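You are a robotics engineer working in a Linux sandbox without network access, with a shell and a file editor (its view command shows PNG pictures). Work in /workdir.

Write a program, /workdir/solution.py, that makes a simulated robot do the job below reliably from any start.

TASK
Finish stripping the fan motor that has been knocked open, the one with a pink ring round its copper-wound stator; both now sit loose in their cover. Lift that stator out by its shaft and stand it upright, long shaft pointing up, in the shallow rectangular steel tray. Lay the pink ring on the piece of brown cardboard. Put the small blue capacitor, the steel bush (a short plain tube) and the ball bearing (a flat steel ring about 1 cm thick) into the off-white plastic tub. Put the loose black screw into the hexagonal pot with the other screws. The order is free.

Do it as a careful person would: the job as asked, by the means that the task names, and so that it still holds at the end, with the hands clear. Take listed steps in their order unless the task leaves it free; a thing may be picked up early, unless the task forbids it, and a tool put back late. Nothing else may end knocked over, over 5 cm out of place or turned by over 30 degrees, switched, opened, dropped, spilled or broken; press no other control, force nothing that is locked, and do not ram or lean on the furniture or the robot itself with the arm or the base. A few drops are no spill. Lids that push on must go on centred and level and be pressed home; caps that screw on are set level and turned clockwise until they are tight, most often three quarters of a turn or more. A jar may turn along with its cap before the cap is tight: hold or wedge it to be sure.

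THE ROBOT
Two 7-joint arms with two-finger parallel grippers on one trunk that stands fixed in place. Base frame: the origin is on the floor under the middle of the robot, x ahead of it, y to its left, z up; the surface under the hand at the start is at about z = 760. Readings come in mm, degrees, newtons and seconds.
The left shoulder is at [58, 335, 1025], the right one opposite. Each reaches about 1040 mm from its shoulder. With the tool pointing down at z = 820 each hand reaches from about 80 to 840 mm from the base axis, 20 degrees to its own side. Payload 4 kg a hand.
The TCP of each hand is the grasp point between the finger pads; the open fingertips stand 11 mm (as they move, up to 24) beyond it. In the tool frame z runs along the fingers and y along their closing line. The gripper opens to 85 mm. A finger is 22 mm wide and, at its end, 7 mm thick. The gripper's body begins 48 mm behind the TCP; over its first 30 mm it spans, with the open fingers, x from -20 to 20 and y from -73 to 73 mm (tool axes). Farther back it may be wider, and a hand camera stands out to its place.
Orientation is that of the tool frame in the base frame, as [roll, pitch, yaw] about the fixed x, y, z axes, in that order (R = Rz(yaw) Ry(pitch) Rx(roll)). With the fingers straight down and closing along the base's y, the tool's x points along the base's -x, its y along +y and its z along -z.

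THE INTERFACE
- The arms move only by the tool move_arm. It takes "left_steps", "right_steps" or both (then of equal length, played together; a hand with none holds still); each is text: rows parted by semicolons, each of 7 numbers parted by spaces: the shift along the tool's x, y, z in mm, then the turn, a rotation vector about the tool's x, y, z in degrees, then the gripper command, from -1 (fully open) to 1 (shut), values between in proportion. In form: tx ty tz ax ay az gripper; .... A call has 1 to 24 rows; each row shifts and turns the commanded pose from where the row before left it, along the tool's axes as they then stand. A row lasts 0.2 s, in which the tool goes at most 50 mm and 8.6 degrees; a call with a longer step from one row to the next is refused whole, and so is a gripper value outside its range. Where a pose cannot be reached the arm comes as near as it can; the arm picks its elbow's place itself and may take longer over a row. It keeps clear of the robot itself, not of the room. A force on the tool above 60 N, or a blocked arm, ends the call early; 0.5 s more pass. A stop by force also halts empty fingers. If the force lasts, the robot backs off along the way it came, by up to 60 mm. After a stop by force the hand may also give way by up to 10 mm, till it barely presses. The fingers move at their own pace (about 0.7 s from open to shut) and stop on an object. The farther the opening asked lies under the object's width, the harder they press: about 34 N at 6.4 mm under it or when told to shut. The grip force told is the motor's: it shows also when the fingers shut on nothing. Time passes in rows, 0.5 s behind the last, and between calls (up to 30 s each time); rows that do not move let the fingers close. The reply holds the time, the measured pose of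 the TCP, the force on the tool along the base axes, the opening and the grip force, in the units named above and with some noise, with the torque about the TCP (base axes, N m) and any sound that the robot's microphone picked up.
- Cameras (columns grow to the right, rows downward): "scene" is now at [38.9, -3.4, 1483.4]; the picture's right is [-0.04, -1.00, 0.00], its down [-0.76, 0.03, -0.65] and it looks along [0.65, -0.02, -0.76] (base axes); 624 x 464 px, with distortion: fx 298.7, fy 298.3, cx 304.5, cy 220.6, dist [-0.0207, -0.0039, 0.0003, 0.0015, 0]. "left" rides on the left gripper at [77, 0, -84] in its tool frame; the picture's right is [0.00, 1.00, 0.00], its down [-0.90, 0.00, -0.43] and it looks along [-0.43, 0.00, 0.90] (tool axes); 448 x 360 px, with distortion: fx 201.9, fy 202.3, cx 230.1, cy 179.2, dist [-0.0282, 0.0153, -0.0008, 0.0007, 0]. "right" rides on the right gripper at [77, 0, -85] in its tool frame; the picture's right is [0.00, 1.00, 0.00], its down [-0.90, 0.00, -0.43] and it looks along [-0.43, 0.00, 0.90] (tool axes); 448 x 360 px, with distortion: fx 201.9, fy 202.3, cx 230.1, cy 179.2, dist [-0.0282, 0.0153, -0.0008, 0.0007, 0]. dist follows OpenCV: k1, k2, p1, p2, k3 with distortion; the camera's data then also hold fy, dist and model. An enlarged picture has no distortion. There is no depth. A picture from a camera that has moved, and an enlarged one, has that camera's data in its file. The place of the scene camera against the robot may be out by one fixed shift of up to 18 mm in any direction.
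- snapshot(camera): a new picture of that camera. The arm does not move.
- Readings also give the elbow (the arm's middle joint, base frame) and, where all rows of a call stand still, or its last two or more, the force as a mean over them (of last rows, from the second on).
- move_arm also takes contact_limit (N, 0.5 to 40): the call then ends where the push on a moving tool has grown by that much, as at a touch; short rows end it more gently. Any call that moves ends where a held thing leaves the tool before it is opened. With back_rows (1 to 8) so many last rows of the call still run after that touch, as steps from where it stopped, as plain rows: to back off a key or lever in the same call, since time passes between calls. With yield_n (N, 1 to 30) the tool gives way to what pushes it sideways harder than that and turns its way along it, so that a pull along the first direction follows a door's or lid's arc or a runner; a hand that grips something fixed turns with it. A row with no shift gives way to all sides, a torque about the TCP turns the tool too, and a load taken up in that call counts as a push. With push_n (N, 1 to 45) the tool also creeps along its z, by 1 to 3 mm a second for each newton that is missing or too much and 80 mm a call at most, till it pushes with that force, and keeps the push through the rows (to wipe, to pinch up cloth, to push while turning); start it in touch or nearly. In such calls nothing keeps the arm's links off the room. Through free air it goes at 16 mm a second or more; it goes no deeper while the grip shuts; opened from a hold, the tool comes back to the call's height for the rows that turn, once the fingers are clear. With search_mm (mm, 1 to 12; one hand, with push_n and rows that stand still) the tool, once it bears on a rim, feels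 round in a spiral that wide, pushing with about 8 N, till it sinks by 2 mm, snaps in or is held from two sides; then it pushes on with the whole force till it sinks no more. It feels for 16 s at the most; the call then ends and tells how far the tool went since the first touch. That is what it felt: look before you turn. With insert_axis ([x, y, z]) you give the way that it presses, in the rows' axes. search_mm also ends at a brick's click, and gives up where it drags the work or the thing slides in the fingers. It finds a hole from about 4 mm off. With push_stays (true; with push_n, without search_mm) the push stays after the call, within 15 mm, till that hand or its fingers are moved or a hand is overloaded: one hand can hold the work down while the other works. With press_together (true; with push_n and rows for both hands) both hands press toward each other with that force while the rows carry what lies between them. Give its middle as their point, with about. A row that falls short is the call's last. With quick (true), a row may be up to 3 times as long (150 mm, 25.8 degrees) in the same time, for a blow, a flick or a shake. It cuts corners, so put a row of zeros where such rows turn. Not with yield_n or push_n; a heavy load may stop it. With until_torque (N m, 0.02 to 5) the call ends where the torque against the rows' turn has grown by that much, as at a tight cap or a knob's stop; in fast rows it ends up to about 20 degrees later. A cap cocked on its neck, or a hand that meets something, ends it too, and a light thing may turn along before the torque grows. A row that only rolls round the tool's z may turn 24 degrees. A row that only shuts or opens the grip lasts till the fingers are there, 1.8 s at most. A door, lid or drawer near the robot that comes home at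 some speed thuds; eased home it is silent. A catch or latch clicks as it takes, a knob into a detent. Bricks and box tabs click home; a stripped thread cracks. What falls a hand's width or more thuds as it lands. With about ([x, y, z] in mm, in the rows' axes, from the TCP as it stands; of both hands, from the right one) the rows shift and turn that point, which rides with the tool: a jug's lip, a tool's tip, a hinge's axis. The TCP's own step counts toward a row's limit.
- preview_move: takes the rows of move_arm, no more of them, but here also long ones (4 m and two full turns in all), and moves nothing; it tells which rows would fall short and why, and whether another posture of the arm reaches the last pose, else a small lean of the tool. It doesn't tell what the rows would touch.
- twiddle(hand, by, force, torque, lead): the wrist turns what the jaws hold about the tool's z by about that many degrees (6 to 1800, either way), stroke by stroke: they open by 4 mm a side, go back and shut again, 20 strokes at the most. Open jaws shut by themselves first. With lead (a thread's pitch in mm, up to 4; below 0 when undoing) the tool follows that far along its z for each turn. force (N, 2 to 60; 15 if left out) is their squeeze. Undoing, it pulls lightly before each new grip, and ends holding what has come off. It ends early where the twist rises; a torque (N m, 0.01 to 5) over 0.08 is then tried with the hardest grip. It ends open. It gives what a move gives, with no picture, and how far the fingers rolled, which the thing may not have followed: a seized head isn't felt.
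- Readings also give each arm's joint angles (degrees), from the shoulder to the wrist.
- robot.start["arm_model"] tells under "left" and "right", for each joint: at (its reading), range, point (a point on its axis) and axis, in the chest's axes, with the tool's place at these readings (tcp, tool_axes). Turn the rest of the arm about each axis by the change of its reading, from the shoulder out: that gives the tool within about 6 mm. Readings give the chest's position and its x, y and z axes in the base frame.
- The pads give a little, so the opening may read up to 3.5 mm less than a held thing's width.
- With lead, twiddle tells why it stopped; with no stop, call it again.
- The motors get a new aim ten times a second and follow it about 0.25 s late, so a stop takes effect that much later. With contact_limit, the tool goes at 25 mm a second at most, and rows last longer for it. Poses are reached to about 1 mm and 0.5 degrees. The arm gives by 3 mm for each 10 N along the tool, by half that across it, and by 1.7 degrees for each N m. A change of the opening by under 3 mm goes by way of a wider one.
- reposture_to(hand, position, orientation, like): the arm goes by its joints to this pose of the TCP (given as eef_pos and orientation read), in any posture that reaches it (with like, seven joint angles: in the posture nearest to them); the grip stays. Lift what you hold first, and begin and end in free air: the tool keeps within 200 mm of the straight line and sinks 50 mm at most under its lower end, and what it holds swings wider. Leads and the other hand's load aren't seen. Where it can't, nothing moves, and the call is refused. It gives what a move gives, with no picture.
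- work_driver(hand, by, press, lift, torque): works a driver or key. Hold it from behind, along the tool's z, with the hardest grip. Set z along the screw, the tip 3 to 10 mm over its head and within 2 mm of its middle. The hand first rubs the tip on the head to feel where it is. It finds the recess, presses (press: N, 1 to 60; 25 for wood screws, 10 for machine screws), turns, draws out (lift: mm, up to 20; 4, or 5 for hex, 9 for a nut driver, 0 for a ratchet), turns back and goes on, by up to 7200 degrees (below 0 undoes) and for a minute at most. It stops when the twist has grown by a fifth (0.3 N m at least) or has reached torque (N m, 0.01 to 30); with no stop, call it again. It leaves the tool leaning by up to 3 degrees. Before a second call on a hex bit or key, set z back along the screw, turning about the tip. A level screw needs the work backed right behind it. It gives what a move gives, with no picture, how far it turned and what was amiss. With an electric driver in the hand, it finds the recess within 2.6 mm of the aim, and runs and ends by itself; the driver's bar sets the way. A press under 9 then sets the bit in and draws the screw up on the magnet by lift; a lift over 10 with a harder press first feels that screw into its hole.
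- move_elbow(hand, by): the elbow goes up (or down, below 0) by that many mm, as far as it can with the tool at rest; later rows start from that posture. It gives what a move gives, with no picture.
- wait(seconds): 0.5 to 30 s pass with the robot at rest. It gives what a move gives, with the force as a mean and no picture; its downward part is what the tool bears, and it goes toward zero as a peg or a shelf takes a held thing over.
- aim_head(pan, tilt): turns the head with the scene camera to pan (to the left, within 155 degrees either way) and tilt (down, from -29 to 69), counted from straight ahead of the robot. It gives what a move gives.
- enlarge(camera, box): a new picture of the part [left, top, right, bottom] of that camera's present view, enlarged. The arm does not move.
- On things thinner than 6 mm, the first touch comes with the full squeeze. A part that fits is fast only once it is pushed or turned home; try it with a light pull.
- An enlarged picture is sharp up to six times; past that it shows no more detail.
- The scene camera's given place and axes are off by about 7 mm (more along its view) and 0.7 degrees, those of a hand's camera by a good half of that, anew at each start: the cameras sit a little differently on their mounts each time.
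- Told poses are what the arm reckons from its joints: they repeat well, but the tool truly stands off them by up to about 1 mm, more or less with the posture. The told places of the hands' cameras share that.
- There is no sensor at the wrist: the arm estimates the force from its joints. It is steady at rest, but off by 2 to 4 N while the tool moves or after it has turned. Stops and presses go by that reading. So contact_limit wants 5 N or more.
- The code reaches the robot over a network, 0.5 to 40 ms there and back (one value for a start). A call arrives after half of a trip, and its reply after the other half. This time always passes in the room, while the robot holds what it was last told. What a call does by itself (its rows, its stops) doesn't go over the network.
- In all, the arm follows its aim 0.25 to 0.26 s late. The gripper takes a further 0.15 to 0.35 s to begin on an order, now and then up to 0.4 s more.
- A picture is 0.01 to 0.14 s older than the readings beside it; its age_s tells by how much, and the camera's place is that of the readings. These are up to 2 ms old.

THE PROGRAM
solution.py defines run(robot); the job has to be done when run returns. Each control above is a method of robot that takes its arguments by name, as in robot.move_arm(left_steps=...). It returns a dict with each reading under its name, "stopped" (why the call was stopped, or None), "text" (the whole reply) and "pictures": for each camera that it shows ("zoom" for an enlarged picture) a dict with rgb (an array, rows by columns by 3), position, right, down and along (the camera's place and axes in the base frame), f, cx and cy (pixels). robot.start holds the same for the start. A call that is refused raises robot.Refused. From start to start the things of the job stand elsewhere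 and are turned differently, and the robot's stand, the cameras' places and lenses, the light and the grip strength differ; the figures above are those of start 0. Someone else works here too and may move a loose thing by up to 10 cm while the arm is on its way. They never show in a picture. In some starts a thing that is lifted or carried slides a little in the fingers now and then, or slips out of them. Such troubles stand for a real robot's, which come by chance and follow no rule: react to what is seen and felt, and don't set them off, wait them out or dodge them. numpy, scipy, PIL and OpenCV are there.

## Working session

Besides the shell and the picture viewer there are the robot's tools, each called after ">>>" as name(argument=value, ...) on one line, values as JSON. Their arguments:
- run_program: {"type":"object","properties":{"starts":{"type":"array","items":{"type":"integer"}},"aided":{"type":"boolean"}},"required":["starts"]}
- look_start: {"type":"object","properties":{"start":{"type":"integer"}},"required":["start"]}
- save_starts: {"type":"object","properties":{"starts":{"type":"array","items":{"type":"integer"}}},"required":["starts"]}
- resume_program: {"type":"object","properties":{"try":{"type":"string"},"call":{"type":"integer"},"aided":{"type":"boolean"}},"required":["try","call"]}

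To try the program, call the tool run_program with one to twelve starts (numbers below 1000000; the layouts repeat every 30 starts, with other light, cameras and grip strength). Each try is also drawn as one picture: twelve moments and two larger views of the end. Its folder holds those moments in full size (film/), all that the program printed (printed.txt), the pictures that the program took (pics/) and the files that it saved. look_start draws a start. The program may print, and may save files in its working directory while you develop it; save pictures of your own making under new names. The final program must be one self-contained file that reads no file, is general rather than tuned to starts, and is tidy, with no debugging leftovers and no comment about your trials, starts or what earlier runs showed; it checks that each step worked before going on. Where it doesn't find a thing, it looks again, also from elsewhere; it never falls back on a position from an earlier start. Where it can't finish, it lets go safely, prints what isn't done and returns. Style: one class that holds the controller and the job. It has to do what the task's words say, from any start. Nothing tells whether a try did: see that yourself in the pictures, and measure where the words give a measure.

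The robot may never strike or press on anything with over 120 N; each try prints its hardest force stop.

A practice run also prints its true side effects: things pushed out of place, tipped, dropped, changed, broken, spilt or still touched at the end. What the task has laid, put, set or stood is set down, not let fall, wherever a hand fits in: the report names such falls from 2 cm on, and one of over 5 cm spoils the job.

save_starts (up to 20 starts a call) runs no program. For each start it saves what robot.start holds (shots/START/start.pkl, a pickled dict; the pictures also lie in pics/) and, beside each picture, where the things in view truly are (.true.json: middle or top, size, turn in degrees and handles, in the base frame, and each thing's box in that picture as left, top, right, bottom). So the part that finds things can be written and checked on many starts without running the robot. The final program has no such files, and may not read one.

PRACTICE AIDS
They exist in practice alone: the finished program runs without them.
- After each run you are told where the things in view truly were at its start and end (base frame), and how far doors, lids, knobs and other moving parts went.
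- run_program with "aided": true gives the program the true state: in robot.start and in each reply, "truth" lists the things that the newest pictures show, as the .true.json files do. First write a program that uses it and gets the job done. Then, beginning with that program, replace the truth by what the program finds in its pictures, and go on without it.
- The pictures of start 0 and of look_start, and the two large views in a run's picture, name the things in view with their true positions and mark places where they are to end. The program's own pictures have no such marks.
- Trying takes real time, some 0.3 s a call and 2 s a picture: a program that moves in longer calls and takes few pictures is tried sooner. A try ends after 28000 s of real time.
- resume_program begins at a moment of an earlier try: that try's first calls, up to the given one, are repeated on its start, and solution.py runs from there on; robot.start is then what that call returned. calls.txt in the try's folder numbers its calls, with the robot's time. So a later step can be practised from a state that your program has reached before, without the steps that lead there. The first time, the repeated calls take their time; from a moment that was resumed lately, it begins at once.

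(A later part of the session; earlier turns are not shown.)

>>> run_program(starts=[1,2,3,5,6,8,9,10,11,12,13,17], aided=true)

```text
start 1: the program ran to its end; ended at 444 s after 265 calls; force stops 0; side effects: none; picture: runs/013_start1/film.png
truly, at the start (base frame, mm): burnt fan stator middle [450.0, -20.0, 837.0], turned -90.0 degrees; parts tray top [834.0, 434.0, 764.0], turned 102.0 degrees; old fan rotor ring middle [450.0, -20.0, 792.0], turned -90.0 degrees; cardboard piece middle [902.0, 105.0, 762.0], turned -12.0 degrees; old capacitor middle [663.0, 215.0, 770.0], turned 159.0 degrees; plastic tub middle [493.0, 316.0, 803.0], turned 82.0 degrees; steel bush middle [484.0, 176.0, 770.0], turned 161.0 degrees; ball bearing middle [687.0, 268.0, 765.0], turned -157.0 degrees; thick cover screw middle [469.0, -338.0, 765.0], turned -110.0 degrees; hexagonal pot middle [607.0, -15.0, 780.0], turned -84.0 degrees; slot insulating paper middle [600.0, 362.0, 760.0], its own corners [[554.0, 377.0, 760.0], [595.0, 314.0, 760.0], [646.0, 347.0, 760.0], [605.0, 410.0, 760.0]], 100% lying open; leather wallet middle [572.0, 462.0, 774.0], turned -104.0 degrees; rewound fan bottom cover middle [450.0, -20.0, 778.0], turned -90.0 degrees; long screwdriver middle [502.0, -162.0, 773.0], turned 41.0 degrees; long-nose pliers handle middle [493.0, -232.0, 764.0], turned to 24.0 degrees (shut 0.0, open 24.0); rewound fan stator middle [490.0, 620.0, 837.0], turned -90.0 degrees
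truly, at the end (base frame, mm): burnt fan stator middle [838.0, 433.0, 837.0], turned -9.0 degrees; parts tray top [833.0, 433.0, 764.0], turned 102.0 degrees; old fan rotor ring middle [904.0, 101.0, 777.0], turned -73.0 degrees; cardboard piece middle [902.0, 105.0, 762.0], turned -12.0 degrees; old capacitor middle [511.0, 312.0, 780.0], turned -170.0 degrees; plastic tub middle [492.0, 315.0, 803.0], turned 82.0 degrees; steel bush middle [486.0, 334.0, 779.0], turned 142.0 degrees; ball bearing middle [484.0, 302.0, 769.0], turned -103.0 degrees; hexagonal pot middle [607.0, -15.0, 780.0], turned -84.0 degrees; bunch of burnt copper wire middle [546.0, -441.0, 879.0], turned -180.0 degrees; rewound fan stator middle [490.0, 620.0, 837.0], turned -90.0 degrees; bunch of burnt copper wire middle [546.0, -403.0, 879.0], turned 90.0 degrees; winding wire spool middle [486.0, -591.0, 787.0], turned -90.0 degrees; bunch of burnt copper wire middle [584.0, -441.0, 879.0], turned -90.0 degrees; winder crank middle [563.0, -424.0, 867.0], turned to 0.0 degrees (shut 0.0, open 360.0); steel pin middle [423.0, -561.0, 762.0], turned 60.0 degrees
truly, parts that move: long-nose pliers handle turns from 0 (shut) to 24 (open) degrees: 24 at the start, 24 to 24 on the way, 24 at the end; winder crank turns from 0 (shut) to 360 (open) degrees: 0 at the start, 0 to 0 on the way, 0 at the end; combination pliers handle turns from 0 (shut) to 32 (open) degrees: 0 at the start, 0 to 0 on the way, 0 at the end
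158 bush: the bush is no longer where it was
444 Done.
real 741

start 2: the program ran to its end; ended at 363 s after 220 calls; force stops 0; side effects: none; picture: runs/013_start2/film.png
truly, at the start (base frame, mm): burnt fan stator middle [450.0, 30.0, 837.0], turned -90.0 degrees; parts tray top [848.0, 443.0, 764.0], turned 157.0 degrees; old fan rotor ring middle [450.0, 30.0, 792.0], turned -90.0 degrees; cardboard piece middle [850.0, 150.0, 762.0], turned -98.0 degrees; old capacitor middle [595.0, 216.0, 770.0], turned -41.0 degrees; plastic tub middle [455.0, 292.0, 803.0], turned -101.0 degrees; steel bush middle [391.0, 440.0, 770.0], turned 92.0 degrees; ball bearing middle [670.0, 382.0, 765.0], turned -156.0 degrees; thick cover screw middle [469.0, -288.0, 765.0], turned -110.0 degrees; hexagonal pot middle [607.0, 35.0, 780.0], turned -84.0 degrees; rewound fan bottom cover middle [450.0, 30.0, 778.0], turned -90.0 degrees; long screwdriver middle [502.0, -112.0, 773.0], turned 41.0 degrees; long-nose pliers handle middle [493.0, -182.0, 764.0], turned to 24.0 degrees (shut 0.0, open 24.0); short screwdriver middle [625.0, -52.0, 770.0], turned 52.0 degrees; claw hammer middle [476.0, -237.0, 784.0], turned -162.0 degrees; long-nose pliers middle [529.0, -188.0, 764.0], turned 68.0 degrees
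truly, at the end (base frame, mm): burnt fan stator middle [846.0, 441.0, 836.0], turned -24.0 degrees; parts tray top [848.0, 443.0, 764.0], turned 157.0 degrees; old fan rotor ring middle [856.0, 144.0, 777.0], turned -79.0 degrees; cardboard piece middle [850.0, 150.0, 762.0], turned -98.0 degrees; old capacitor middle [474.0, 288.0, 780.0], turned 6.0 degrees; plastic tub middle [457.0, 292.0, 803.0], turned -101.0 degrees; steel bush middle [450.0, 310.0, 779.0], turned 20.0 degrees; ball bearing middle [446.0, 277.0, 769.0], turned -100.0 degrees; hexagonal pot middle [607.0, 35.0, 780.0], turned -84.0 degrees; winding wire spool middle [486.0, -541.0, 787.0], turned -90.0 degrees; rewound fan stator middle [490.0, 670.0, 837.0], turned -90.0 degrees; bunch of burnt copper wire middle [546.0, -391.0, 879.0], turned 180.0 degrees; steel pin middle [422.0, -511.0, 762.0], turned 60.0 degrees; burnt fan bottom cover middle [490.0, 670.0, 778.0], turned -70.0 degrees; bunch of burnt copper wire middle [584.0, -391.0, 879.0], turned -90.0 degrees; bunch of burnt copper wire middle [546.0, -353.0, 879.0], turned 90.0 degrees
truly, parts that move: long-nose pliers handle turns from 0 (shut) to 24 (open) degrees: 24 at the start, 24 to 24 on the way, 24 at the end; combination pliers handle turns from 0 (shut) to 32 (open) degrees: 0 at the start, 0 to 0 on the way, 0 at the end; winder crank turns from 0 (shut) to 360 (open) degrees: 0 at the start, 0 to 0 on the way, 0 at the end
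363 Done.
real 648

start 3: the program ran to its end; ended at 375 s after 218 calls; force stops 0; side effects: none; picture: runs/013_start3/film.png
truly, at the start (base frame, mm): burnt fan stator middle [450.0, 30.0, 837.0], turned -90.0 degrees; parts tray top [751.0, 467.0, 764.0], turned 94.0 degrees; old fan rotor ring middle [450.0, 30.0, 792.0], turned -90.0 degrees; cardboard piece middle [843.0, 170.0, 762.0], turned -9.0 degrees; old capacitor middle [591.0, 236.0, 770.0], turned -143.0 degrees; plastic tub middle [418.0, 301.0, 803.0], turned -91.0 degrees; steel bush middle [421.0, 196.0, 770.0], turned 80.0 degrees; ball bearing middle [669.0, 303.0, 765.0], turned 110.0 degrees; thick cover screw middle [469.0, -288.0, 765.0], turned -110.0 degrees; hexagonal pot middle [607.0, 35.0, 780.0], turned -84.0 degrees; leather wallet middle [572.0, 512.0, 774.0], turned -104.0 degrees; slot insulating paper middle [600.0, 412.0, 760.0], its own corners [[555.0, 427.0, 760.0], [595.0, 364.0, 760.0], [646.0, 397.0, 760.0], [605.0, 460.0, 760.0]], 100% lying open; rewound fan bottom cover middle [450.0, 30.0, 778.0], turned -90.0 degrees; long screwdriver middle [502.0, -112.0, 773.0], turned 41.0 degrees; rewound fan stator middle [490.0, 670.0, 837.0], turned -90.0 degrees; burnt fan bottom cover middle [490.0, 670.0, 778.0], turned -70.0 degrees
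truly, at the end (base frame, mm): burnt fan stator middle [751.0, 465.0, 836.0], turned -31.0 degrees; parts tray top [751.0, 467.0, 764.0], turned 94.0 degrees; old fan rotor ring middle [848.0, 165.0, 777.0], turned -78.0 degrees; cardboard piece middle [843.0, 170.0, 762.0], turned -9.0 degrees; old capacitor middle [439.0, 301.0, 782.0], turned -170.0 degrees; plastic tub middle [417.0, 303.0, 803.0], turned -91.0 degrees; steel bush middle [410.0, 326.0, 779.0], turned 71.0 degrees; ball bearing middle [415.0, 294.0, 769.0], turned 154.0 degrees; hexagonal pot middle [607.0, 35.0, 780.0], turned -84.0 degrees; winding wire spool middle [486.0, -541.0, 787.0], turned -90.0 degrees; bunch of burnt copper wire middle [546.0, -391.0, 879.0], turned 180.0 degrees; rewound fan stator middle [490.0, 670.0, 837.0], turned -90.0 degrees; steel pin middle [422.0, -511.0, 762.0], turned 60.0 degrees; burnt fan bottom cover middle [490.0, 670.0, 778.0], turned -70.0 degrees; bunch of burnt copper wire middle [584.0, -391.0, 879.0], turned -90.0 degrees; bunch of burnt copper wire middle [546.0, -353.0, 879.0], turned 90.0 degrees
truly, parts that move: long-nose pliers handle turns from 0 (shut) to 24 (open) degrees: 24 at the start, 24 to 24 on the way, 24 at the end; combination pliers handle turns from 0 (shut) to 32 (open) degrees: 0 at the start, 0 to 0 on the way, 0 at the end; winder crank turns from 0 (shut) to 360 (open) degrees: 0 at the start, 0 to 0 on the way, 0 at the end
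374 Done.
real 630

start 5: the program ran to its end; ended at 390 s after 231 calls; force stops 0; side effects: none; picture: runs/013_start5/film.png
truly, at the start (base frame, mm): burnt fan stator middle [450.0, -20.0, 837.0], turned -90.0 degrees; parts tray top [823.0, 310.0, 764.0], turned -89.0 degrees; old fan rotor ring middle [450.0, -20.0, 792.0], turned -90.0 degrees; cardboard piece middle [775.0, 75.0, 762.0], turned -91.0 degrees; old capacitor middle [551.0, 274.0, 770.0], turned -73.0 degrees; plastic tub middle [417.0, 236.0, 803.0], turned 93.0 degrees; steel bush middle [578.0, 218.0, 770.0], turned 87.0 degrees; ball bearing middle [674.0, 328.0, 765.0], turned 9.0 degrees; thick cover screw middle [469.0, -338.0, 765.0], turned -110.0 degrees; hexagonal pot middle [607.0, -15.0, 780.0], turned -84.0 degrees; rewound fan bottom cover middle [450.0, -20.0, 778.0], turned -90.0 degrees; long screwdriver middle [502.0, -162.0, 773.0], turned 41.0 degrees; long-nose pliers handle middle [493.0, -232.0, 764.0], turned to 24.0 degrees (shut 0.0, open 24.0)
truly, at the end (base frame, mm): burnt fan stator middle [823.0, 308.0, 836.0], turned -35.0 degrees; parts tray top [823.0, 310.0, 764.0], turned -89.0 degrees; old fan rotor ring middle [780.0, 68.0, 777.0], turned -83.0 degrees; cardboard piece middle [775.0, 75.0, 762.0], turned -91.0 degrees; old capacitor middle [438.0, 226.0, 780.0], turned -10.0 degrees; plastic tub middle [418.0, 235.0, 803.0], turned 93.0 degrees; steel bush middle [412.0, 259.0, 779.0], turned 26.0 degrees; ball bearing middle [409.0, 225.0, 769.0], turned 62.0 degrees; hexagonal pot middle [607.0, -15.0, 780.0], turned -84.0 degrees; bunch of burnt copper wire middle [546.0, -441.0, 879.0], turned 180.0 degrees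; rewound fan stator middle [490.0, 620.0, 837.0], turned -90.0 degrees; bunch of burnt copper wire middle [546.0, -403.0, 879.0], turned 90.0 degrees; winding wire spool middle [486.0, -591.0, 787.0], turned -90.0 degrees; bunch of burnt copper wire middle [584.0, -441.0, 879.0], turned -90.0 degrees; winder crank middle [563.0, -424.0, 867.0], turned to 0.0 degrees (shut 0.0, open 360.0); steel pin middle [422.0, -561.0, 762.0], turned 60.0 degrees
truly, parts that move: long-nose pliers handle turns from 0 (shut) to 24 (open) degrees: 24 at the start, 24 to 24 on the way, 24 at the end; winder crank turns from 0 (shut) to 360 (open) degrees: 0 at the start, 0 to 0 on the way, 0 at the end; combination pliers handle turns from 0 (shut) to 32 (open) degrees: 0 at the start, 0 to 0 on the way, 0 at the end
88 screw: the screw is no longer where it was
390 Done.
real 694

start 6: the program ran to its end; ended at 399 s after 232 calls; force stops 0; side effects: none; picture: runs/013_start6/film.png
truly, at the start (base frame, mm): burnt fan stator middle [450.0, 30.0, 837.0], turned -90.0 degrees; parts tray top [825.0, 432.0, 764.0], turned -102.0 degrees; old fan rotor ring middle [450.0, 30.0, 792.0], turned -90.0 degrees; cardboard piece middle [871.0, 132.0, 762.0], turned -89.0 degrees; old capacitor middle [527.0, 372.0, 770.0], turned -37.0 degrees; plastic tub middle [420.0, 334.0, 803.0], turned -93.0 degrees; steel bush middle [540.0, 252.0, 770.0], turned 103.0 degrees; ball bearing middle [616.0, 325.0, 765.0], turned 109.0 degrees; thick cover screw middle [469.0, -288.0, 765.0], turned -110.0 degrees; hexagonal pot middle [607.0, 35.0, 780.0], turned -84.0 degrees; rewound fan bottom cover middle [450.0, 30.0, 778.0], turned -90.0 degrees; long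 screwdriver middle [502.0, -112.0, 773.0], turned 41.0 degrees; slot insulating paper middle [600.0, 412.0, 760.0], its own corners [[555.0, 427.0, 760.0], [595.0, 364.0, 760.0], [646.0, 397.0, 760.0], [605.0, 460.0, 760.0]], 100% lying open; long-nose pliers handle middle [493.0, -182.0, 764.0], turned to 24.0 degrees (shut 0.0, open 24.0); leather wallet middle [572.0, 512.0, 774.0], turned -104.0 degrees; short screwdriver middle [625.0, -52.0, 770.0], turned 52.0 degrees
truly, at the end (base frame, mm): burnt fan stator middle [826.0, 434.0, 836.0], turned -28.0 degrees; parts tray top [825.0, 432.0, 764.0], turned -102.0 degrees; old fan rotor ring middle [875.0, 127.0, 777.0], turned -77.0 degrees; cardboard piece middle [871.0, 132.0, 762.0], turned -89.0 degrees; old capacitor middle [441.0, 342.0, 774.0], turned 17.0 degrees; plastic tub middle [420.0, 335.0, 803.0], turned -93.0 degrees; steel bush middle [409.0, 363.0, 779.0], turned 23.0 degrees; ball bearing middle [403.0, 321.0, 769.0], turned -177.0 degrees; hexagonal pot middle [607.0, 35.0, 780.0], turned -84.0 degrees; winding wire spool middle [486.0, -541.0, 787.0], turned -90.0 degrees; bunch of burnt copper wire middle [546.0, -391.0, 879.0], turned 180.0 degrees; rewound fan stator middle [490.0, 670.0, 837.0], turned -90.0 degrees; steel pin middle [422.0, -511.0, 762.0], turned 60.0 degrees; burnt fan bottom cover middle [490.0, 670.0, 778.0], turned -70.0 degrees; bunch of burnt copper wire middle [584.0, -391.0, 879.0], turned -90.0 degrees; bunch of burnt copper wire middle [546.0, -353.0, 879.0], turned 90.0 degrees
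truly, parts that move: long-nose pliers handle turns from 0 (shut) to 24 (open) degrees: 24 at the start, 24 to 24 on the way, 24 at the end; winder crank turns from 0 (shut) to 360 (open) degrees: 0 at the start, 0 to 0 on the way, 0 at the end; combination pliers handle turns from 0 (shut) to 32 (open) degrees: 0 at the start, 0 to 0 on the way, 0 at the end
88 screw: the screw is no longer where it was
329 stopped in row 1 (right hand): the held thing left the tool; the commanded 
399 Done.
real 684

start 8: the program ran to its end; ended at 386 s after 230 calls; force stops 0; side effects: none; picture: runs/013_start8/film.png
truly, at the start (base frame, mm): burnt fan stator middle [500.0, 30.0, 837.0], turned -90.0 degrees; parts tray top [849.0, 470.0, 764.0], turned -68.0 degrees; old fan rotor ring middle [500.0, 30.0, 792.0], turned -90.0 degrees; cardboard piece middle [895.0, 139.0, 762.0], turned -119.0 degrees; old capacitor middle [685.0, 236.0, 770.0], turned 124.0 degrees; plastic tub middle [494.0, 321.0, 803.0], turned -171.0 degrees; steel bush middle [441.0, 224.0, 770.0], turned -72.0 degrees; ball bearing middle [717.0, 292.0, 765.0], turned -77.0 degrees; thick cover screw middle [519.0, -288.0, 765.0], turned -110.0 degrees; hexagonal pot middle [657.0, 35.0, 780.0], turned -84.0 degrees; long screwdriver middle [552.0, -112.0, 773.0], turned 41.0 degrees; rewound fan bottom cover middle [500.0, 30.0, 778.0], turned -90.0 degrees; long-nose pliers handle middle [543.0, -182.0, 764.0], turned to 24.0 degrees (shut 0.0, open 24.0); claw hammer middle [526.0, -237.0, 784.0], turned -162.0 degrees; long-nose pliers middle [579.0, -188.0, 764.0], turned 68.0 degrees; bunch of burnt copper wire middle [596.0, -353.0, 879.0], turned 90.0 degrees
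truly, at the end (base frame, mm): burnt fan stator middle [847.0, 471.0, 836.0], turned -25.0 degrees; parts tray top [849.0, 470.0, 764.0], turned -68.0 degrees; old fan rotor ring middle [896.0, 138.0, 777.0], turned -80.0 degrees; cardboard piece middle [895.0, 139.0, 762.0], turned -119.0 degrees; old capacitor middle [518.0, 326.0, 780.0], turned -162.0 degrees; plastic tub middle [496.0, 323.0, 803.0], turned -170.0 degrees; steel bush middle [489.0, 342.0, 779.0], turned -144.0 degrees; ball bearing middle [490.0, 312.0, 769.0], turned -1.0 degrees; hexagonal pot middle [657.0, 35.0, 780.0], turned -84.0 degrees; winding wire spool middle [536.0, -541.0, 787.0], turned -90.0 degrees; rewound fan stator middle [540.0, 670.0, 837.0], turned -90.0 degrees; steel pin middle [472.0, -511.0, 762.0], turned 60.0 degrees; bunch of burnt copper wire middle [596.0, -391.0, 879.0], turned 180.0 degrees; steel pin middle [498.0, -485.0, 762.0], turned 40.0 degrees; winding wire middle [469.0, -458.0, 761.0]; burnt fan bottom cover middle [540.0, 670.0, 778.0], turned -70.0 degrees
truly, parts that move: long-nose pliers handle turns from 0 (shut) to 24 (open) degrees: 24 at the start, 24 to 24 on the way, 24 at the end; combination pliers handle turns from 0 (shut) to 32 (open) degrees: 0 at the start, 0 to 0 on the way, 0 at the end; winder crank turns from 0 (shut) to 360 (open) degrees: 0 at the start, 0 to 0 on the way, 0 at the end
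89 screw: the screw is no longer where it was
386 Done.
real 683

start 9: the program ran to its end; ended at 368 s after 217 calls; force stops 0; side effects: none; picture: runs/013_start9/film.png
truly, at the start (base frame, mm): burnt fan stator middle [450.0, -70.0, 837.0], turned -90.0 degrees; parts tray top [804.0, 280.0, 764.0], turned -178.0 degrees; old fan rotor ring middle [450.0, -70.0, 792.0], turned -90.0 degrees; cardboard piece middle [816.0, 98.0, 762.0], turned 172.0 degrees; old capacitor middle [556.0, 176.0, 770.0], turned 71.0 degrees; plastic tub middle [423.0, 293.0, 803.0], turned 170.0 degrees; steel bush middle [481.0, 196.0, 770.0], turned 169.0 degrees; ball bearing middle [477.0, 132.0, 765.0], turned -36.0 degrees; thick cover screw middle [469.0, -388.0, 765.0], turned -110.0 degrees; hexagonal pot middle [607.0, -65.0, 780.0], turned -84.0 degrees; leather wallet middle [572.0, 412.0, 774.0], turned -104.0 degrees; slot insulating paper middle [600.0, 312.0, 760.0], its own corners [[554.0, 327.0, 760.0], [595.0, 264.0, 760.0], [646.0, 297.0, 760.0], [605.0, 360.0, 760.0]], 100% lying open; rewound fan bottom cover middle [450.0, -70.0, 778.0], turned -90.0 degrees; rewound fan stator middle [490.0, 570.0, 837.0], turned -90.0 degrees; long screwdriver middle [502.0, -212.0, 773.0], turned 41.0 degrees; burnt fan bottom cover middle [490.0, 570.0, 778.0], turned -70.0 degrees
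truly, at the end (base frame, mm): burnt fan stator middle [805.0, 279.0, 836.0], turned -33.0 degrees; parts tray top [804.0, 280.0, 764.0], turned -178.0 degrees; old fan rotor ring middle [820.0, 95.0, 777.0], turned -73.0 degrees; cardboard piece middle [816.0, 98.0, 762.0], turned 172.0 degrees; old capacitor middle [453.0, 290.0, 783.0], turned -77.0 degrees; plastic tub middle [423.0, 293.0, 803.0], turned 170.0 degrees; steel bush middle [418.0, 314.0, 779.0], turned 146.0 degrees; ball bearing middle [419.0, 283.0, 769.0], turned 55.0 degrees; hexagonal pot middle [607.0, -65.0, 780.0], turned -84.0 degrees; bunch of burnt copper wire middle [546.0, -491.0, 879.0], turned -180.0 degrees; bunch of burnt copper wire middle [546.0, -453.0, 879.0], turned 90.0 degrees; bunch of burnt copper wire middle [584.0, -491.0, 879.0], turned -90.0 degrees; winder crank middle [563.0, -474.0, 867.0], turned to 0.0 degrees (shut 0.0, open 360.0); bunch of burnt copper wire middle [584.0, -453.0, 879.0], turned 0.0 degrees; rewound fan stator middle [490.0, 570.0, 837.0], turned -90.0 degrees; winding wire spool middle [486.0, -641.0, 787.0], turned -90.0 degrees
truly, parts that move: long-nose pliers handle turns from 0 (shut) to 24 (open) degrees: 24 at the start, 24 to 24 on the way, 24 at the end; winder crank turns from 0 (shut) to 360 (open) degrees: 0 at the start, 0 to 0 on the way, 0 at the end; combination pliers handle turns from 0 (shut) to 32 (open) degrees: 0 at the start, 0 to 0 on the way, 0 at the end
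368 Done.
real 632

start 10: the program ran to its end; ended at 451 s after 272 calls; force stops 0; side effects: none; picture: runs/013_start10/film.png
truly, at the start (base frame, mm): burnt fan stator middle [500.0, -70.0, 837.0], turned -90.0 degrees; parts tray top [844.0, 372.0, 764.0], turned -166.0 degrees; old fan rotor ring middle [500.0, -70.0, 792.0], turned -90.0 degrees; cardboard piece middle [948.0, 173.0, 762.0], turned -9.0 degrees; old capacitor middle [621.0, 249.0, 770.0], turned -164.0 degrees; plastic tub middle [498.0, 222.0, 803.0], turned 23.0 degrees; steel bush middle [474.0, 95.0, 770.0], turned -54.0 degrees; ball bearing middle [629.0, 117.0, 765.0], turned -59.0 degrees; thick cover screw middle [519.0, -388.0, 765.0], turned -110.0 degrees; hexagonal pot middle [657.0, -65.0, 780.0], turned -84.0 degrees; rewound fan bottom cover middle [500.0, -70.0, 778.0], turned -90.0 degrees; long screwdriver middle [552.0, -212.0, 773.0], turned 41.0 degrees; long-nose pliers handle middle [543.0, -282.0, 764.0], turned to 24.0 degrees (shut 0.0, open 24.0); short screwdriver middle [675.0, -152.0, 770.0], turned 52.0 degrees; claw hammer middle [526.0, -337.0, 784.0], turned -162.0 degrees; long-nose pliers middle [579.0, -288.0, 764.0], turned 68.0 degrees
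truly, at the end (base frame, mm): burnt fan stator middle [846.0, 369.0, 836.0], turned -32.0 degrees; parts tray top [844.0, 372.0, 764.0], turned -166.0 degrees; old fan rotor ring middle [941.0, 176.0, 777.0], turned -69.0 degrees; cardboard piece middle [948.0, 173.0, 762.0], turned -9.0 degrees; old capacitor middle [519.0, 224.0, 774.0], turned 133.0 degrees; plastic tub middle [498.0, 225.0, 803.0], turned 23.0 degrees; steel bush middle [495.0, 251.0, 774.0], turned -74.0 degrees; ball bearing middle [490.0, 216.0, 769.0], turned 21.0 degrees; hexagonal pot middle [657.0, -65.0, 780.0], turned -84.0 degrees; bunch of burnt copper wire middle [596.0, -491.0, 879.0], turned 180.0 degrees; bunch of burnt copper wire middle [596.0, -453.0, 879.0], turned 90.0 degrees; rewound fan stator middle [540.0, 570.0, 837.0], turned -90.0 degrees; winder crank middle [613.0, -474.0, 867.0], turned to 0.0 degrees (shut 0.0, open 360.0); bunch of burnt copper wire middle [634.0, -491.0, 879.0], turned -90.0 degrees; winding wire middle [469.0, -558.0, 761.0]; steel pin middle [472.0, -611.0, 762.0], turned 60.0 degrees
truly, parts that move: long-nose pliers handle turns from 0 (shut) to 24 (open) degrees: 24 at the start, 24 to 24 on the way, 24 at the end; winder crank turns from 0 (shut) to 360 (open) degrees: 0 at the start, 0 to 0 on the way, 0 at the end; combination pliers handle turns from 0 (shut) to 32 (open) degrees: 0 at the start, 0 to 0 on the way, 0 at the end
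132 bearing: stopped in row 1 (left hand): the held thing left the tool; the co
358 the ring droops in the fingers
380 the ring is no longer where it was
451 Done.
real 775

start 11: the program ran to its end; ended at 371 s after 219 calls; force stops 0; side effects: none; picture: runs/013_start11/film.png
truly, at the start (base frame, mm): burnt fan stator middle [450.0, 30.0, 837.0], turned -90.0 degrees; parts tray top [854.0, 420.0, 764.0], turned -119.0 degrees; old fan rotor ring middle [450.0, 30.0, 792.0], turned -90.0 degrees; cardboard piece middle [866.0, 109.0, 762.0], turned 20.0 degrees; old capacitor middle [625.0, 312.0, 770.0], turned 65.0 degrees; plastic tub middle [443.0, 361.0, 803.0], turned -158.0 degrees; steel bush middle [551.0, 299.0, 770.0], turned 91.0 degrees; ball bearing middle [492.0, 217.0, 765.0], turned 26.0 degrees; thick cover screw middle [469.0, -288.0, 765.0], turned -110.0 degrees; hexagonal pot middle [607.0, 35.0, 780.0], turned -84.0 degrees; rewound fan bottom cover middle [450.0, 30.0, 778.0], turned -90.0 degrees; long screwdriver middle [502.0, -112.0, 773.0], turned 41.0 degrees; slot insulating paper middle [600.0, 412.0, 760.0], its own corners [[555.0, 427.0, 760.0], [595.0, 364.0, 760.0], [646.0, 397.0, 760.0], [605.0, 460.0, 760.0]], 100% lying open; thin screwdriver middle [629.0, 124.0, 766.0], turned 37.0 degrees; long-nose pliers handle middle [493.0, -182.0, 764.0], turned to 24.0 degrees (shut 0.0, open 24.0); leather wallet middle [572.0, 512.0, 774.0], turned -104.0 degrees
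truly, at the end (base frame, mm): burnt fan stator middle [854.0, 420.0, 836.0], turned -25.0 degrees; parts tray top [854.0, 420.0, 764.0], turned -119.0 degrees; old fan rotor ring middle [869.0, 106.0, 777.0], turned -81.0 degrees; cardboard piece middle [866.0, 109.0, 762.0], turned 20.0 degrees; old capacitor middle [462.0, 361.0, 780.0], turned 24.0 degrees; plastic tub middle [443.0, 361.0, 803.0], turned -158.0 degrees; steel bush middle [433.0, 378.0, 779.0], turned 35.0 degrees; ball bearing middle [432.0, 346.0, 769.0], turned 115.0 degrees; hexagonal pot middle [607.0, 35.0, 780.0], turned -84.0 degrees; winding wire spool middle [486.0, -541.0, 787.0], turned -90.0 degrees; bunch of burnt copper wire middle [546.0, -391.0, 879.0], turned 180.0 degrees; rewound fan stator middle [490.0, 670.0, 837.0], turned -90.0 degrees; steel pin middle [422.0, -511.0, 762.0], turned 60.0 degrees; burnt fan bottom cover middle [490.0, 670.0, 778.0], turned -70.0 degrees; bunch of burnt copper wire middle [584.0, -391.0, 879.0], turned -90.0 degrees; bunch of burnt copper wire middle [546.0, -353.0, 879.0], turned 90.0 degrees
truly, parts that move: long-nose pliers handle turns from 0 (shut) to 24 (open) degrees: 24 at the start, 24 to 24 on the way, 24 at the end; combination pliers handle turns from 0 (shut) to 32 (open) degrees: 0 at the start, 0 to 0 on the way, 0 at the end; winder crank turns from 0 (shut) to 360 (open) degrees: 0 at the start, 0 to 0 on the way, 0 at the end
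371 Done.
real 646

start 12: the program ran to its end; ended at 374 s after 217 calls; force stops 0; side effects: none; picture: runs/013_start12/film.png
truly, at the start (base frame, mm): burnt fan stator middle [450.0, 30.0, 837.0], turned -90.0 degrees; parts tray top [827.0, 479.0, 764.0], turned 135.0 degrees; old fan rotor ring middle [450.0, 30.0, 792.0], turned -90.0 degrees; cardboard piece middle [900.0, 199.0, 762.0], turned 2.0 degrees; old capacitor middle [739.0, 148.0, 770.0], turned 56.0 degrees; plastic tub middle [472.0, 339.0, 803.0], turned -152.0 degrees; steel bush middle [441.0, 216.0, 770.0], turned 162.0 degrees; ball bearing middle [608.0, 253.0, 765.0], turned 35.0 degrees; thick cover screw middle [469.0, -288.0, 765.0], turned -110.0 degrees; hexagonal pot middle [607.0, 35.0, 780.0], turned -84.0 degrees; long screwdriver middle [502.0, -112.0, 773.0], turned 41.0 degrees; bunch of burnt copper wire middle [546.0, -353.0, 879.0], turned 90.0 degrees; long-nose pliers handle middle [493.0, -182.0, 764.0], turned to 24.0 degrees (shut 0.0, open 24.0); bunch of burnt copper wire middle [584.0, -353.0, 879.0], turned 0.0 degrees; claw hammer middle [476.0, -237.0, 784.0], turned -162.0 degrees; rewound fan bottom cover middle [450.0, 30.0, 778.0], turned -90.0 degrees
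truly, at the end (base frame, mm): burnt fan stator middle [826.0, 478.0, 836.0], turned -26.0 degrees; parts tray top [827.0, 479.0, 764.0], turned 135.0 degrees; old fan rotor ring middle [905.0, 193.0, 777.0], turned -75.0 degrees; cardboard piece middle [900.0, 199.0, 762.0], turned 2.0 degrees; old capacitor middle [489.0, 337.0, 780.0], turned 13.0 degrees; plastic tub middle [473.0, 339.0, 803.0], turned -152.0 degrees; steel bush middle [466.0, 357.0, 779.0], turned 155.0 degrees; ball bearing middle [462.0, 324.0, 769.0], turned 101.0 degrees; hexagonal pot middle [607.0, 35.0, 780.0], turned -84.0 degrees; winding wire spool middle [486.0, -541.0, 787.0], turned -90.0 degrees; rewound fan stator middle [490.0, 670.0, 837.0], turned -90.0 degrees; bunch of burnt copper wire middle [546.0, -391.0, 879.0], turned -180.0 degrees; burnt fan bottom cover middle [490.0, 670.0, 778.0], turned -70.0 degrees; bunch of burnt copper wire middle [584.0, -391.0, 879.0], turned -90.0 degrees; bunch of burnt copper wire middle [546.0, -353.0, 879.0], turned 90.0 degrees; winder crank middle [563.0, -374.0, 867.0], turned to 0.0 degrees (shut 0.0, open 360.0)
truly, parts that move: long-nose pliers handle turns from 0 (shut) to 24 (open) degrees: 24 at the start, 24 to 24 on the way, 24 at the end; combination pliers handle turns from 0 (shut) to 32 (open) degrees: 0 at the start, 0 to 0 on the way, 0 at the end; winder crank turns from 0 (shut) to 360 (open) degrees: 0 at the start, 0 to 0 on the way, 0 at the end
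374 Done.
real 634

start 13: the program ran to its end; ended at 495 s after 277 calls; force stops 0; side effects: none; picture: runs/013_start13/film.png
truly, at the start (base frame, mm): burnt fan stator middle [500.0, -70.0, 837.0], turned -90.0 degrees; parts tray top [913.0, 341.0, 764.0], turned -72.0 degrees; old fan rotor ring middle [500.0, -70.0, 792.0], turned -90.0 degrees; cardboard piece middle [937.0, 33.0, 762.0], turned -164.0 degrees; old capacitor middle [512.0, 81.0, 770.0], turned -100.0 degrees; plastic tub middle [516.0, 243.0, 803.0], turned 98.0 degrees; steel bush middle [525.0, 142.0, 770.0], turned 144.0 degrees; ball bearing middle [631.0, 117.0, 765.0], turned -98.0 degrees; hexagonal pot middle [657.0, -65.0, 780.0], turned -84.0 degrees; rewound fan bottom cover middle [500.0, -70.0, 778.0], turned -90.0 degrees; long screwdriver middle [552.0, -212.0, 773.0], turned 41.0 degrees; slot insulating paper middle [650.0, 312.0, 760.0], its own corners [[605.0, 327.0, 760.0], [645.0, 264.0, 760.0], [696.0, 297.0, 760.0], [655.0, 360.0, 760.0]], 100% lying open; leather wallet middle [622.0, 412.0, 774.0], turned -104.0 degrees
truly, at the end (base frame, mm): burnt fan stator middle [911.0, 339.0, 836.0], turned -4.0 degrees; parts tray top [913.0, 341.0, 764.0], turned -72.0 degrees; old fan rotor ring middle [919.0, 39.0, 777.0], turned -56.0 degrees; cardboard piece middle [937.0, 33.0, 762.0], turned -164.0 degrees; old capacitor middle [535.0, 234.0, 774.0], turned 2.0 degrees; plastic tub middle [516.0, 243.0, 803.0], turned 98.0 degrees; steel bush middle [513.0, 267.0, 774.0], turned 124.0 degrees; ball bearing middle [498.0, 231.0, 769.0], turned -7.0 degrees; hexagonal pot middle [657.0, -65.0, 780.0], turned -84.0 degrees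; bunch of burnt copper wire middle [596.0, -491.0, 879.0], turned 180.0 degrees; bunch of burnt copper wire middle [596.0, -453.0, 879.0], turned 90.0 degrees; rewound fan stator middle [540.0, 570.0, 837.0], turned -90.0 degrees; winder crank middle [613.0, -474.0, 867.0], turned to 0.0 degrees (shut 0.0, open 360.0); bunch of burnt copper wire middle [634.0, -491.0, 879.0], turned -90.0 degrees; winding wire middle [469.0, -558.0, 761.0]; steel pin middle [472.0, -611.0, 762.0], turned 60.0 degrees
truly, parts that move: winder crank turns from 0 (shut) to 360 (open) degrees: 0 at the start, 0 to 0 on the way, 0 at the end; long-nose pliers handle turns from 0 (shut) to 24 (open) degrees: 24 at the start, 24 to 24 on the way, 24 at the end; combination pliers handle turns from 0 (shut) to 32 (open) degrees: 0 at the start, 0 to 0 on the way, 0 at the end
190 capacitor: the capacitor is no longer where it was
495 Done.
real 806

start 17: the program ran to its end; ended at 380 s after 221 calls; force stops 0; side effects: none; picture: runs/013_start17/film.png
truly, at the start (base frame, mm): burnt fan stator middle [500.0, -70.0, 837.0], turned -90.0 degrees; parts tray top [930.0, 297.0, 764.0], turned -157.0 degrees; old fan rotor ring middle [500.0, -70.0, 792.0], turned -90.0 degrees; cardboard piece middle [922.0, 72.0, 762.0], turned 10.0 degrees; old capacitor middle [641.0, 223.0, 770.0], turned 109.0 degrees; plastic tub middle [510.0, 252.0, 803.0], turned 160.0 degrees; steel bush middle [631.0, 167.0, 770.0], turned 88.0 degrees; ball bearing middle [607.0, 116.0, 765.0], turned 96.0 degrees; thick cover screw middle [519.0, -388.0, 765.0], turned -110.0 degrees; hexagonal pot middle [657.0, -65.0, 780.0], turned -84.0 degrees; rewound fan bottom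 cover middle [500.0, -70.0, 778.0], turned -90.0 degrees; long screwdriver middle [552.0, -212.0, 773.0], turned 41.0 degrees; long-nose pliers handle middle [543.0, -282.0, 764.0], turned to 24.0 degrees (shut 0.0, open 24.0); short screwdriver middle [675.0, -152.0, 770.0], turned 52.0 degrees; thin screwdriver middle [679.0, 24.0, 766.0], turned 37.0 degrees; claw hammer middle [526.0, -337.0, 784.0], turned -162.0 degrees
truly, at the end (base frame, mm): burnt fan stator middle [916.0, 295.0, 836.0], turned -26.0 degrees; parts tray top [930.0, 297.0, 764.0], turned -157.0 degrees; old fan rotor ring middle [914.0, 74.0, 777.0], turned -69.0 degrees; cardboard piece middle [922.0, 72.0, 762.0], turned 10.0 degrees; old capacitor middle [534.0, 250.0, 778.0], turned 153.0 degrees; plastic tub middle [512.0, 251.0, 803.0], turned 160.0 degrees; steel bush middle [507.0, 276.0, 774.0], turned 94.0 degrees; ball bearing middle [505.0, 239.0, 769.0], turned -130.0 degrees; hexagonal pot middle [657.0, -65.0, 780.0], turned -84.0 degrees; bunch of burnt copper wire middle [596.0, -491.0, 879.0], turned 180.0 degrees; bunch of burnt copper wire middle [596.0, -453.0, 879.0], turned 90.0 degrees; rewound fan stator middle [540.0, 570.0, 837.0], turned -90.0 degrees; winder crank middle [613.0, -474.0, 867.0], turned to 0.0 degrees (shut 0.0, open 360.0); bunch of burnt copper wire middle [634.0, -491.0, 879.0], turned -90.0 degrees; winding wire middle [469.0, -558.0, 761.0]; steel pin middle [472.0, -611.0, 762.0], turned 60.0 degrees
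truly, parts that move: long-nose pliers handle turns from 0 (shut) to 24 (open) degrees: 24 at the start, 24 to 24 on the way, 24 at the end; winder crank turns from 0 (shut) to 360 (open) degrees: 0 at the start, 0 to 0 on the way, 0 at the end; combination pliers handle turns from 0 (shut) to 32 (open) degrees: 0 at the start, 0 to 0 on the way, 0 at the end
380 Done.
real 643
```

```bash
cd /workdir; for s in 5 6 8; do echo == $s; grep -E 'screw|FIT_MOUNT' runs/013_start$s/trace.txt | grep -v HELD | cut -c1-130; done; echo == 1; grep -v '^ *[0-9.]*     ' runs/013_start1/trace.txt | awk '$1>150 && $1<232' | cut -c1-120; echo == 13;  grep -v '^ *[0-9.]*     ' runs/013_start13/trace.txt | awk '$1>180 && $1<300' | cut -c1-120
```

```text
== 5
  35.8 FIT_MOUNT ([1.51, -0.05, 1.43, 0.09, -0.03, 0.06], array([450.5, -19.9, 805. ]), array([ 0.5,  0.1, 13. ])) 0.0s
  60.4 FIT_MOUNT ([1.12, -1.3, -4.3, 0.58, 0.19, 0.09], array([449.7, -19.4, 805. ]), array([-0.3,  0.6, 13. ])) 0.0s
  60.4 FIND screw get_bearings #13 score 0.69 [ 472.4 -330.6  764. ] yaw 246 (24, 10) off 435.1 err [3.4 7.4]
  81.4 FIND screw look #15 score 0.67 [ 470.6 -334.5  764. ] yaw 250 (24, 10) off 4.3 err [1.6 3.5]
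  86.2 FIND screw glance #16 score 0.66 [ 470.3 -334.5  764. ] yaw 251 (24, 10) off 0.3 err [1.3 3.5]
  86.2 MOVED screw [ 469. -338.  765.] [ 410. -348.  765.] tilt 0
  88.3 FIND screw glance #17 score -0.16 [ 481.6 -352.7  764. ] yaw 251 (24, 10) off 21.3 err [71.6 -4.7]
  88.3 PRINT screw: the screw is no longer where it was
  88.3 MOVED screw [ 410. -348.  765.] [ 396. -351.  765.] tilt 0
  96.6 FIND screw look #19 score 0.67 [ 397.2 -348.6  764. ] yaw 251 (24, 10) off 74.7 err [1.2 2.4]
  98.5 FIND screw look #20 score 0.63 [ 397.  -347.2  764. ] yaw 249 (24, 10) off 1.4 err [1.  3.8]
 103.5 FIND screw glance #21 score 0.65 [ 397.4 -346.4  764. ] yaw 249 (24, 10) off 0.9 err [1.4 4.6]
 105.5 FIND screw glance #22 score 0.54 [ 397.7 -346.5  764. ] yaw 249 (24, 10) off 1.0 err [1.7 4.5]
== 6
  37.1 FIT_MOUNT ([-0.38, 0.11, 8.12, 0.02, -0.04, 0.1], array([449.3,  30.7, 805. ]), array([-0.7,  0.7, 13. ])) 0.1s
  61.5 FIT_MOUNT ([1.87, -0.72, 5.94, 0.56, -0.05, -0.05], array([450.2,  29.3, 805. ]), array([ 0.2, -0.7, 13. ])) 0.0s
  61.5 FIND screw get_bearings #13 score 0.76 [ 471. -279.  764.] yaw 246 (24, 10) off 395.6 err [2. 9.]
  81.6 FIND screw look #15 score 0.71 [ 470.1 -286.5  764. ] yaw 250 (24, 10) off 7.5 err [1.1 1.5]
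  86.2 FIND screw glance #16 score 0.71 [ 470. -285.  764.] yaw 250 (24, 10) off 1.5 err [1. 3.]
  86.2 MOVED screw [ 469. -288.  765.] [ 406. -304.  765.] tilt 0
  88.2 MOVED screw [ 406. -304.  765.] [ 402. -305.  765.] tilt 0
  88.2 FIND screw glance #17 score -0.15 [ 481.4 -304.8  764. ] yaw 251 (24, 10) off 21.5 err [79.4  0.2]
  88.2 PRINT screw: the screw is no longer where it was
  88.2 MOVED screw [ 402. -305.  765.] [ 394. -307.  765.] tilt 0
  97.2 FIND screw look #19 score 0.75 [ 395.5 -304.   764. ] yaw 255 (24, 10) off 76.7 err [1.5 3. ]
  99.0 FIND screw look #20 score 0.73 [ 394.5 -304.6  764. ] yaw 253 (24, 10) off 1.2 err [0.5 2.4]
 103.8 FIND screw glance #21 score 0.76 [ 395.4 -303.   764. ] yaw 254 (24, 10) off 1.9 err [1.4 4. ]
 105.8 FIND screw glance #22 score 0.62 [ 395.  -303.3  764. ] yaw 254 (24, 10) off 1.4 err [1.  3.7]
== 8
  37.4 FIT_MOUNT ([-1.79, -0.21, 6.65, -0.11, 0.09, 0.02], array([499.7,  31. , 805. ]), array([-0.3,  1. , 13. ])) 0.0s
  61.1 FIT_MOUNT ([0.69, -2.1, 3.87, 0.07, -0.45, 0.09], array([498.9,  29.3, 805. ]), array([-1.1, -0.7, 13. ])) 0.0s
  61.1 FIND screw get_bearings #14 score 0.70 [ 519.8 -283.2  764. ] yaw 244 (24, 10) off 368.9 err [0.8 4.8]
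  82.5 FIND screw look #16 score 0.70 [ 519.5 -285.   764. ] yaw 250 (24, 10) off 1.9 err [0.5 3. ]
  87.4 FIND screw glance #17 score 0.65 [ 520. -285.  764.] yaw 251 (24, 10) off 0.5 err [1. 3.]
  87.4 MOVED screw [ 519. -288.  765.] [ 462. -319.  765.] tilt 0
  89.4 FIND screw glance #18 score -0.19 [ 531.6 -303.2  764. ] yaw 253 (24, 10) off 21.9 err [69.6 15.8]
  89.4 PRINT screw: the screw is no longer where it was
  89.4 MOVED screw [ 462. -319.  765.] [ 449. -325.  765.] tilt 0
  98.1 FIND screw look #20 score 0.65 [ 449.7 -322.5  764. ] yaw 250 (24, 10) off 79.2 err [0.7 2.5]
  99.9 FIND screw look #21 score 0.67 [ 449.3 -322.3  764. ] yaw 249 (24, 10) off 0.4 err [0.3 2.7]
 104.9 FIND screw glance #22 score 0.63 [ 450.  -322.3  764. ] yaw 249 (24, 10) off 0.7 err [1.  2.7]
 106.9 FIND screw glance #23 score 0.54 [ 450.  -321.2  764. ] yaw 249 (24, 10) off 1.4 err [1.  3.8]
== 1
 151.1 FIND tub look #28 score 0.83 [491.8 315.8 847. ] yaw -5 (106, 106) off 0.3 err [-1.2 -0.2]
 152.6 FIND bush look #29 score 0.80 [483.1 175.  780. ] yaw -8 (32, 32) off 6.6 err [-0.9 -1. ]
 152.6 CHOOSE_GRIP (array([483.1, 175. , 790.7]), array([180. ,   0. , -20.1]), 46) 0.1s
 156.1 FIND bush glance #30 score 0.79 [482.9 175.4 780. ] yaw -8 (32, 32) off 0.4 err [-1.1 -0.6]
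 156.1 MOVED bush [484. 176. 770.] [416. 132. 770.] tilt 0
 157.9 FIND bush glance #31 score -0.18 [469.6 156.1 780. ] yaw -8 (32, 32) off 23.3 err [53.6 24.1]
 157.9 PRINT bush: the bush is no longer where it was
 162.9 FIND tub look #32 score 0.83 [491.6 315.5 847. ] yaw -5 (106, 106) off 0.3 err [-1.4 -0.5]
 164.5 FIND bush look #33 score 0.80 [415.5 132.  780. ] yaw -8 (32, 32) off 80.1 err [-0.5 -0. ]
 166.2 FIND bush look #34 score 0.77 [414.9 131.6 780. ] yaw -8 (32, 32) off 0.7 err [-1.1 -0.4]
 166.2 CHOOSE_GRIP (array([414.9, 131.6, 790.7]), array([180. ,   0. , -29.2]), 46) 0.1s
 169.5 FIND bush glance #35 score 0.76 [414.7 131.9 780. ] yaw -8 (32, 32) off 0.4 err [-1.3 -0.1]
 171.3 FIND bush glance #36 score 0.76 [414.8 131.6 780. ] yaw -8 (32, 32) off 0.2 err [-1.2 -0.4]
 175.1 HELD bush [415. 131. 770.] [415. 131. 878.] tilt 0 ('in hand', array([  0.6,   0.5, -87.3]))
 177.3 HELD bush [415. 131. 878.] [496. 306. 880.] tilt 17 ('in hand', array([ -14.9, -192.4,   18.1]))
 179.6 FIND tub glance #37 score 0.60 [491.9 316.  847. ] yaw -5 (106, 106) off 0.6 err [-1.1  0. ]
 179.6 HELD bush [496. 306. 880.] [493. 315. 849.] tilt 17 ('in hand', array([ 0.6, -1.4, 53.5]))
 181.2 HELD bush [493. 315. 849.] [486. 325. 808.] tilt 17 ('in hand', array([ 1.1,  1. , 64.2]))
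 184.7 HELD bush [486. 325. 808.] [486. 334. 779.] tilt 23 ('in hand', array([ 1.5, -3.7, 50.7]))
 193.5 FIND tub look #38 score 0.82 [490.7 314.9 847. ] yaw -5 (106, 106) off 1.1 err [-1.3 -0.1]
 193.5 UNLIKE 1832 0.0s
 195.0 FIND tub look #39 score 0.83 [491.1 314.7 847. ] yaw -5 (106, 106) off 0.4 err [-0.9 -0.3]
 197.0 FIND capacitor look #40 score 0.90 [662.4 213.8 770. ] yaw 159 (33, 20) off 11.9 err [-0.6 -1.2]
 197.0 CHOOSE_GRIP (array([662.4, 213.8, 784.9]), array([180. ,   0. , -20.7]), 34) 0.1s
 200.3 FIND capacitor glance #41 score 0.86 [661.3 214.4 770. ] yaw 160 (33, 20) off 1.2 err [-1.7 -0.6]
 202.2 FIND capacitor glance #42 score 0.72 [662.1 214.2 770. ] yaw 161 (33, 20) off 0.4 err [-0.9 -0.8]
 205.8 HELD capacitor [663. 213. 770.] [663. 213. 885.] tilt 1 ('in hand', array([  0.8,   0.9, -99.5]))
 207.9 HELD capacitor [663. 213. 885.] [480. 315. 885.] tilt 17 ('in hand', array([-206.5,  -29.5,   14.8]))
 210.4 FIND tub glance #43 score 0.69 [491.6 314.7 847. ] yaw -5 (106, 106) off 0.5 err [-0.4 -0.3]
 210.4 HELD capacitor [480. 315. 885.] [489. 315. 856.] tilt 17 ('in hand', array([ 0.9, -0.2, 45.8]))
 212.0 HELD capacitor [489. 315. 856.] [504. 315. 805.] tilt 17 ('in hand', array([ 0.1, -0.6, 68.2]))
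 216.2 HELD capacitor [504. 315. 805.] [504. 313. 785.] tilt 44 ('in hand', array([-5.4,  1.8, 35. ]))
 217.3 MOVED capacitor [504. 313. 785.] [511. 312. 780.] tilt 29
 223.8 FIND tub look #44 score 0.83 [491. 315. 847.] yaw -5 (106, 106) off 0.3 err [-1. -0.]
 223.8 UNLIKE 1886 0.0s
 227.0 FIND tray look #45 score 0.82 [834.2 433.7 784. ] yaw 102 (213, 143) off 53.4 err [ 0.2 -0.3]
 229.1 FIND tray look #46 score 0.82 [833.3 432.7 784. ] yaw 103 (213, 143) off 1.3 err [-0.7 -1.3]
== 13
 181.4 FIND tub look #33 score 0.84 [516.2 242.4 847. ] yaw -5 (106, 106) off 0.2 err [ 0.2 -0.6]
 183.2 FIND capacitor look #34 score 0.82 [512.3  79.8 770. ] yaw 80 (33, 20) off 4.1 err [ 0.3 -1.2]
 183.2 CHOOSE_GRIP (array([512.3,  79.8, 784.9]), array([-180. ,    0. ,  -99.8]), 34) 0.1s
 187.9 FIND capacitor glance #35 score 0.86 [512.4  82.1 770. ] yaw 80 (33, 20) off 2.2 err [0.4 1.1]
 187.9 MOVED capacitor [512.  81. 770.] [576.  68. 770.] tilt 20
 189.8 FIND capacitor glance #36 score 0.28 [492.4  99.7 770. ] yaw 150 (33, 20) off 28.1 err [-82.6  31.7]
 189.8 PRINT capacitor: the capacitor is no longer where it was
 196.7 FIND tub look #37 score 0.83 [516.1 242.  847. ] yaw -5 (106, 106) off 0.4 err [ 0.1 -1. ]
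 198.3 FIND capacitor look #38 score 0.83 [575.4  66.7 770. ] yaw 94 (33, 20) off 64.5 err [-0.6 -1.3]
 200.1 FIND capacitor look #39 score 0.85 [576.5  67.6 770. ] yaw 94 (33, 20) off 1.4 err [ 0.5 -0.4]
 200.1 CHOOSE_GRIP (array([576.5,  67.6, 784.9]), array([180. ,   0. , -86.5]), 34) 0.0s
 204.3 FIND capacitor glance #40 score 0.87 [576.2  69.5 770. ] yaw 94 (33, 20) off 1.9 err [0.2 1.5]
 206.3 FIND capacitor glance #41 score 0.78 [575.9  69.9 770. ] yaw 94 (33, 20) off 2.4 err [-0.1  1.9]
 209.8 HELD capacitor [576.  68. 770.] [576.  69. 886.] tilt 17 ('in hand', array([  -0.5,    0.3, -101.1]))
 211.9 HELD capacitor [576.  69. 886.] [505. 245. 886.] tilt 24 ('in hand', array([-180.5,   60. ,   14.3]))
 214.8 FIND tub glance #42 score 0.69 [516.3 242.  847. ] yaw -5 (106, 106) off 0.2 err [ 0.3 -1. ]
 214.8 HELD capacitor [505. 245. 886.] [514. 242. 856.] tilt 25 ('in hand', array([ 0.7,  1. , 45.8]))
 216.4 HELD capacitor [514. 242. 856.] [530. 240. 806.] tilt 25 ('in hand', array([ 0.9, -1.1, 67.6]))
 220.6 HELD capacitor [530. 240. 806.] [535. 234. 774.] tilt 54 ('in hand', array([-3.4,  4.3, 47.3]))
 228.3 FIND tub look #43 score 0.83 [515.6 242.3 847. ] yaw -5 (106, 106) off 0.6 err [-0.4 -0.7]
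 228.3 UNLIKE 1968 0.0s
 231.6 FIND tray look #44 score 0.83 [916.1 341.3 784. ] yaw 109 (213, 143) off 56.5 err [3.1 0.3]
 233.7 FIND tray look #45 score 0.82 [915.2 340.7 784. ] yaw 108 (213, 143) off 1.1 err [ 2.2 -0.3]
 237.5 FIND stator look #46 score 0.82 [499.7 -71.2 812. ] yaw -4 (90, 90) off 0.1 err [-0.3 -1.2]
 237.5 FIND shaft sight_stator #46 score 0.83 [499.1 -70.8 909. ] yaw -7 (14.4, 14.4) off 0.7 err [-0.9 -0.8]
 237.5 SIGHT_STATOR (array([499.1, -70.8, 909. ]), 'lean 0.0') 0.1s
 237.5 CHOOSE_GRIP (array([498.1, -66.3, 880.9]), array([180. , -68. , -77.4]), 50) 0.0s
 243.3 FIND shaft glance #47 score 0.86 [500.  -72.5 909. ] yaw -7 (14.4, 14.4) off 1.9 err [-0.  -2.5]
 249.6 PLAN_LANDING (array([910.7, 341.6, 882.1]), array([180. , -68. ,  -9.3])) 0.2s
 249.6 PLAN_ROUTE [689.4 279.1 940.1] 0.1s
 249.6 HELD stator [500. -70. 837.] [500. -70. 895.] tilt 0 ('in hand', array([13.5, -0.8, -0.9]))
 252.4 HELD stator [500. -70. 895.] [695. 279. 896.] tilt 0 ('in hand', array([-150.6, -266.6, -255.4]))
 256.6 FIND tray glance #48 score 0.73 [894.2 337.  784. ] yaw 109 (213, 143) off 21.3 err [-18.8  -4. ]
 256.6 PLAN_LANDING (array([889.8, 338.3, 882.1]), array([180. , -68. , -14.5])) 0.2s
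 256.6 FIND tray glance #49 score 0.73 [893.9 337.7 784. ] yaw 109 (213, 143) off 0.8 err [-19.1  -3.3]
 256.6 HELD stator [694. 279. 895.] [803. 336. 895.] tilt 0 ('in hand', array([ -4.2, -75. , 111.4]))
 268.3 HELD stator [804. 335. 894.] [895. 336. 887.] tilt 1 ('in hand', array([-13.8, -22.9, 105.5]))
 270.5 HELD stator [895. 336. 887.] [895. 337. 870.] tilt 0 ('in hand', array([-55.3,  -0.1,  28. ]))
 271.8 HELD stator [895. 337. 870.] [893. 337. 846.] tilt 0 ('in hand', array([-61.9,   1.3,  28.5]))
 275.5 MOVED stator [893. 337. 846.] [896. 333. 838.] tilt 10
 287.3 FIND tray look #50 score 0.77 [911.9 340.  784. ] yaw 109 (213, 143) off 18.0 err [-1.1 -1. ]
```

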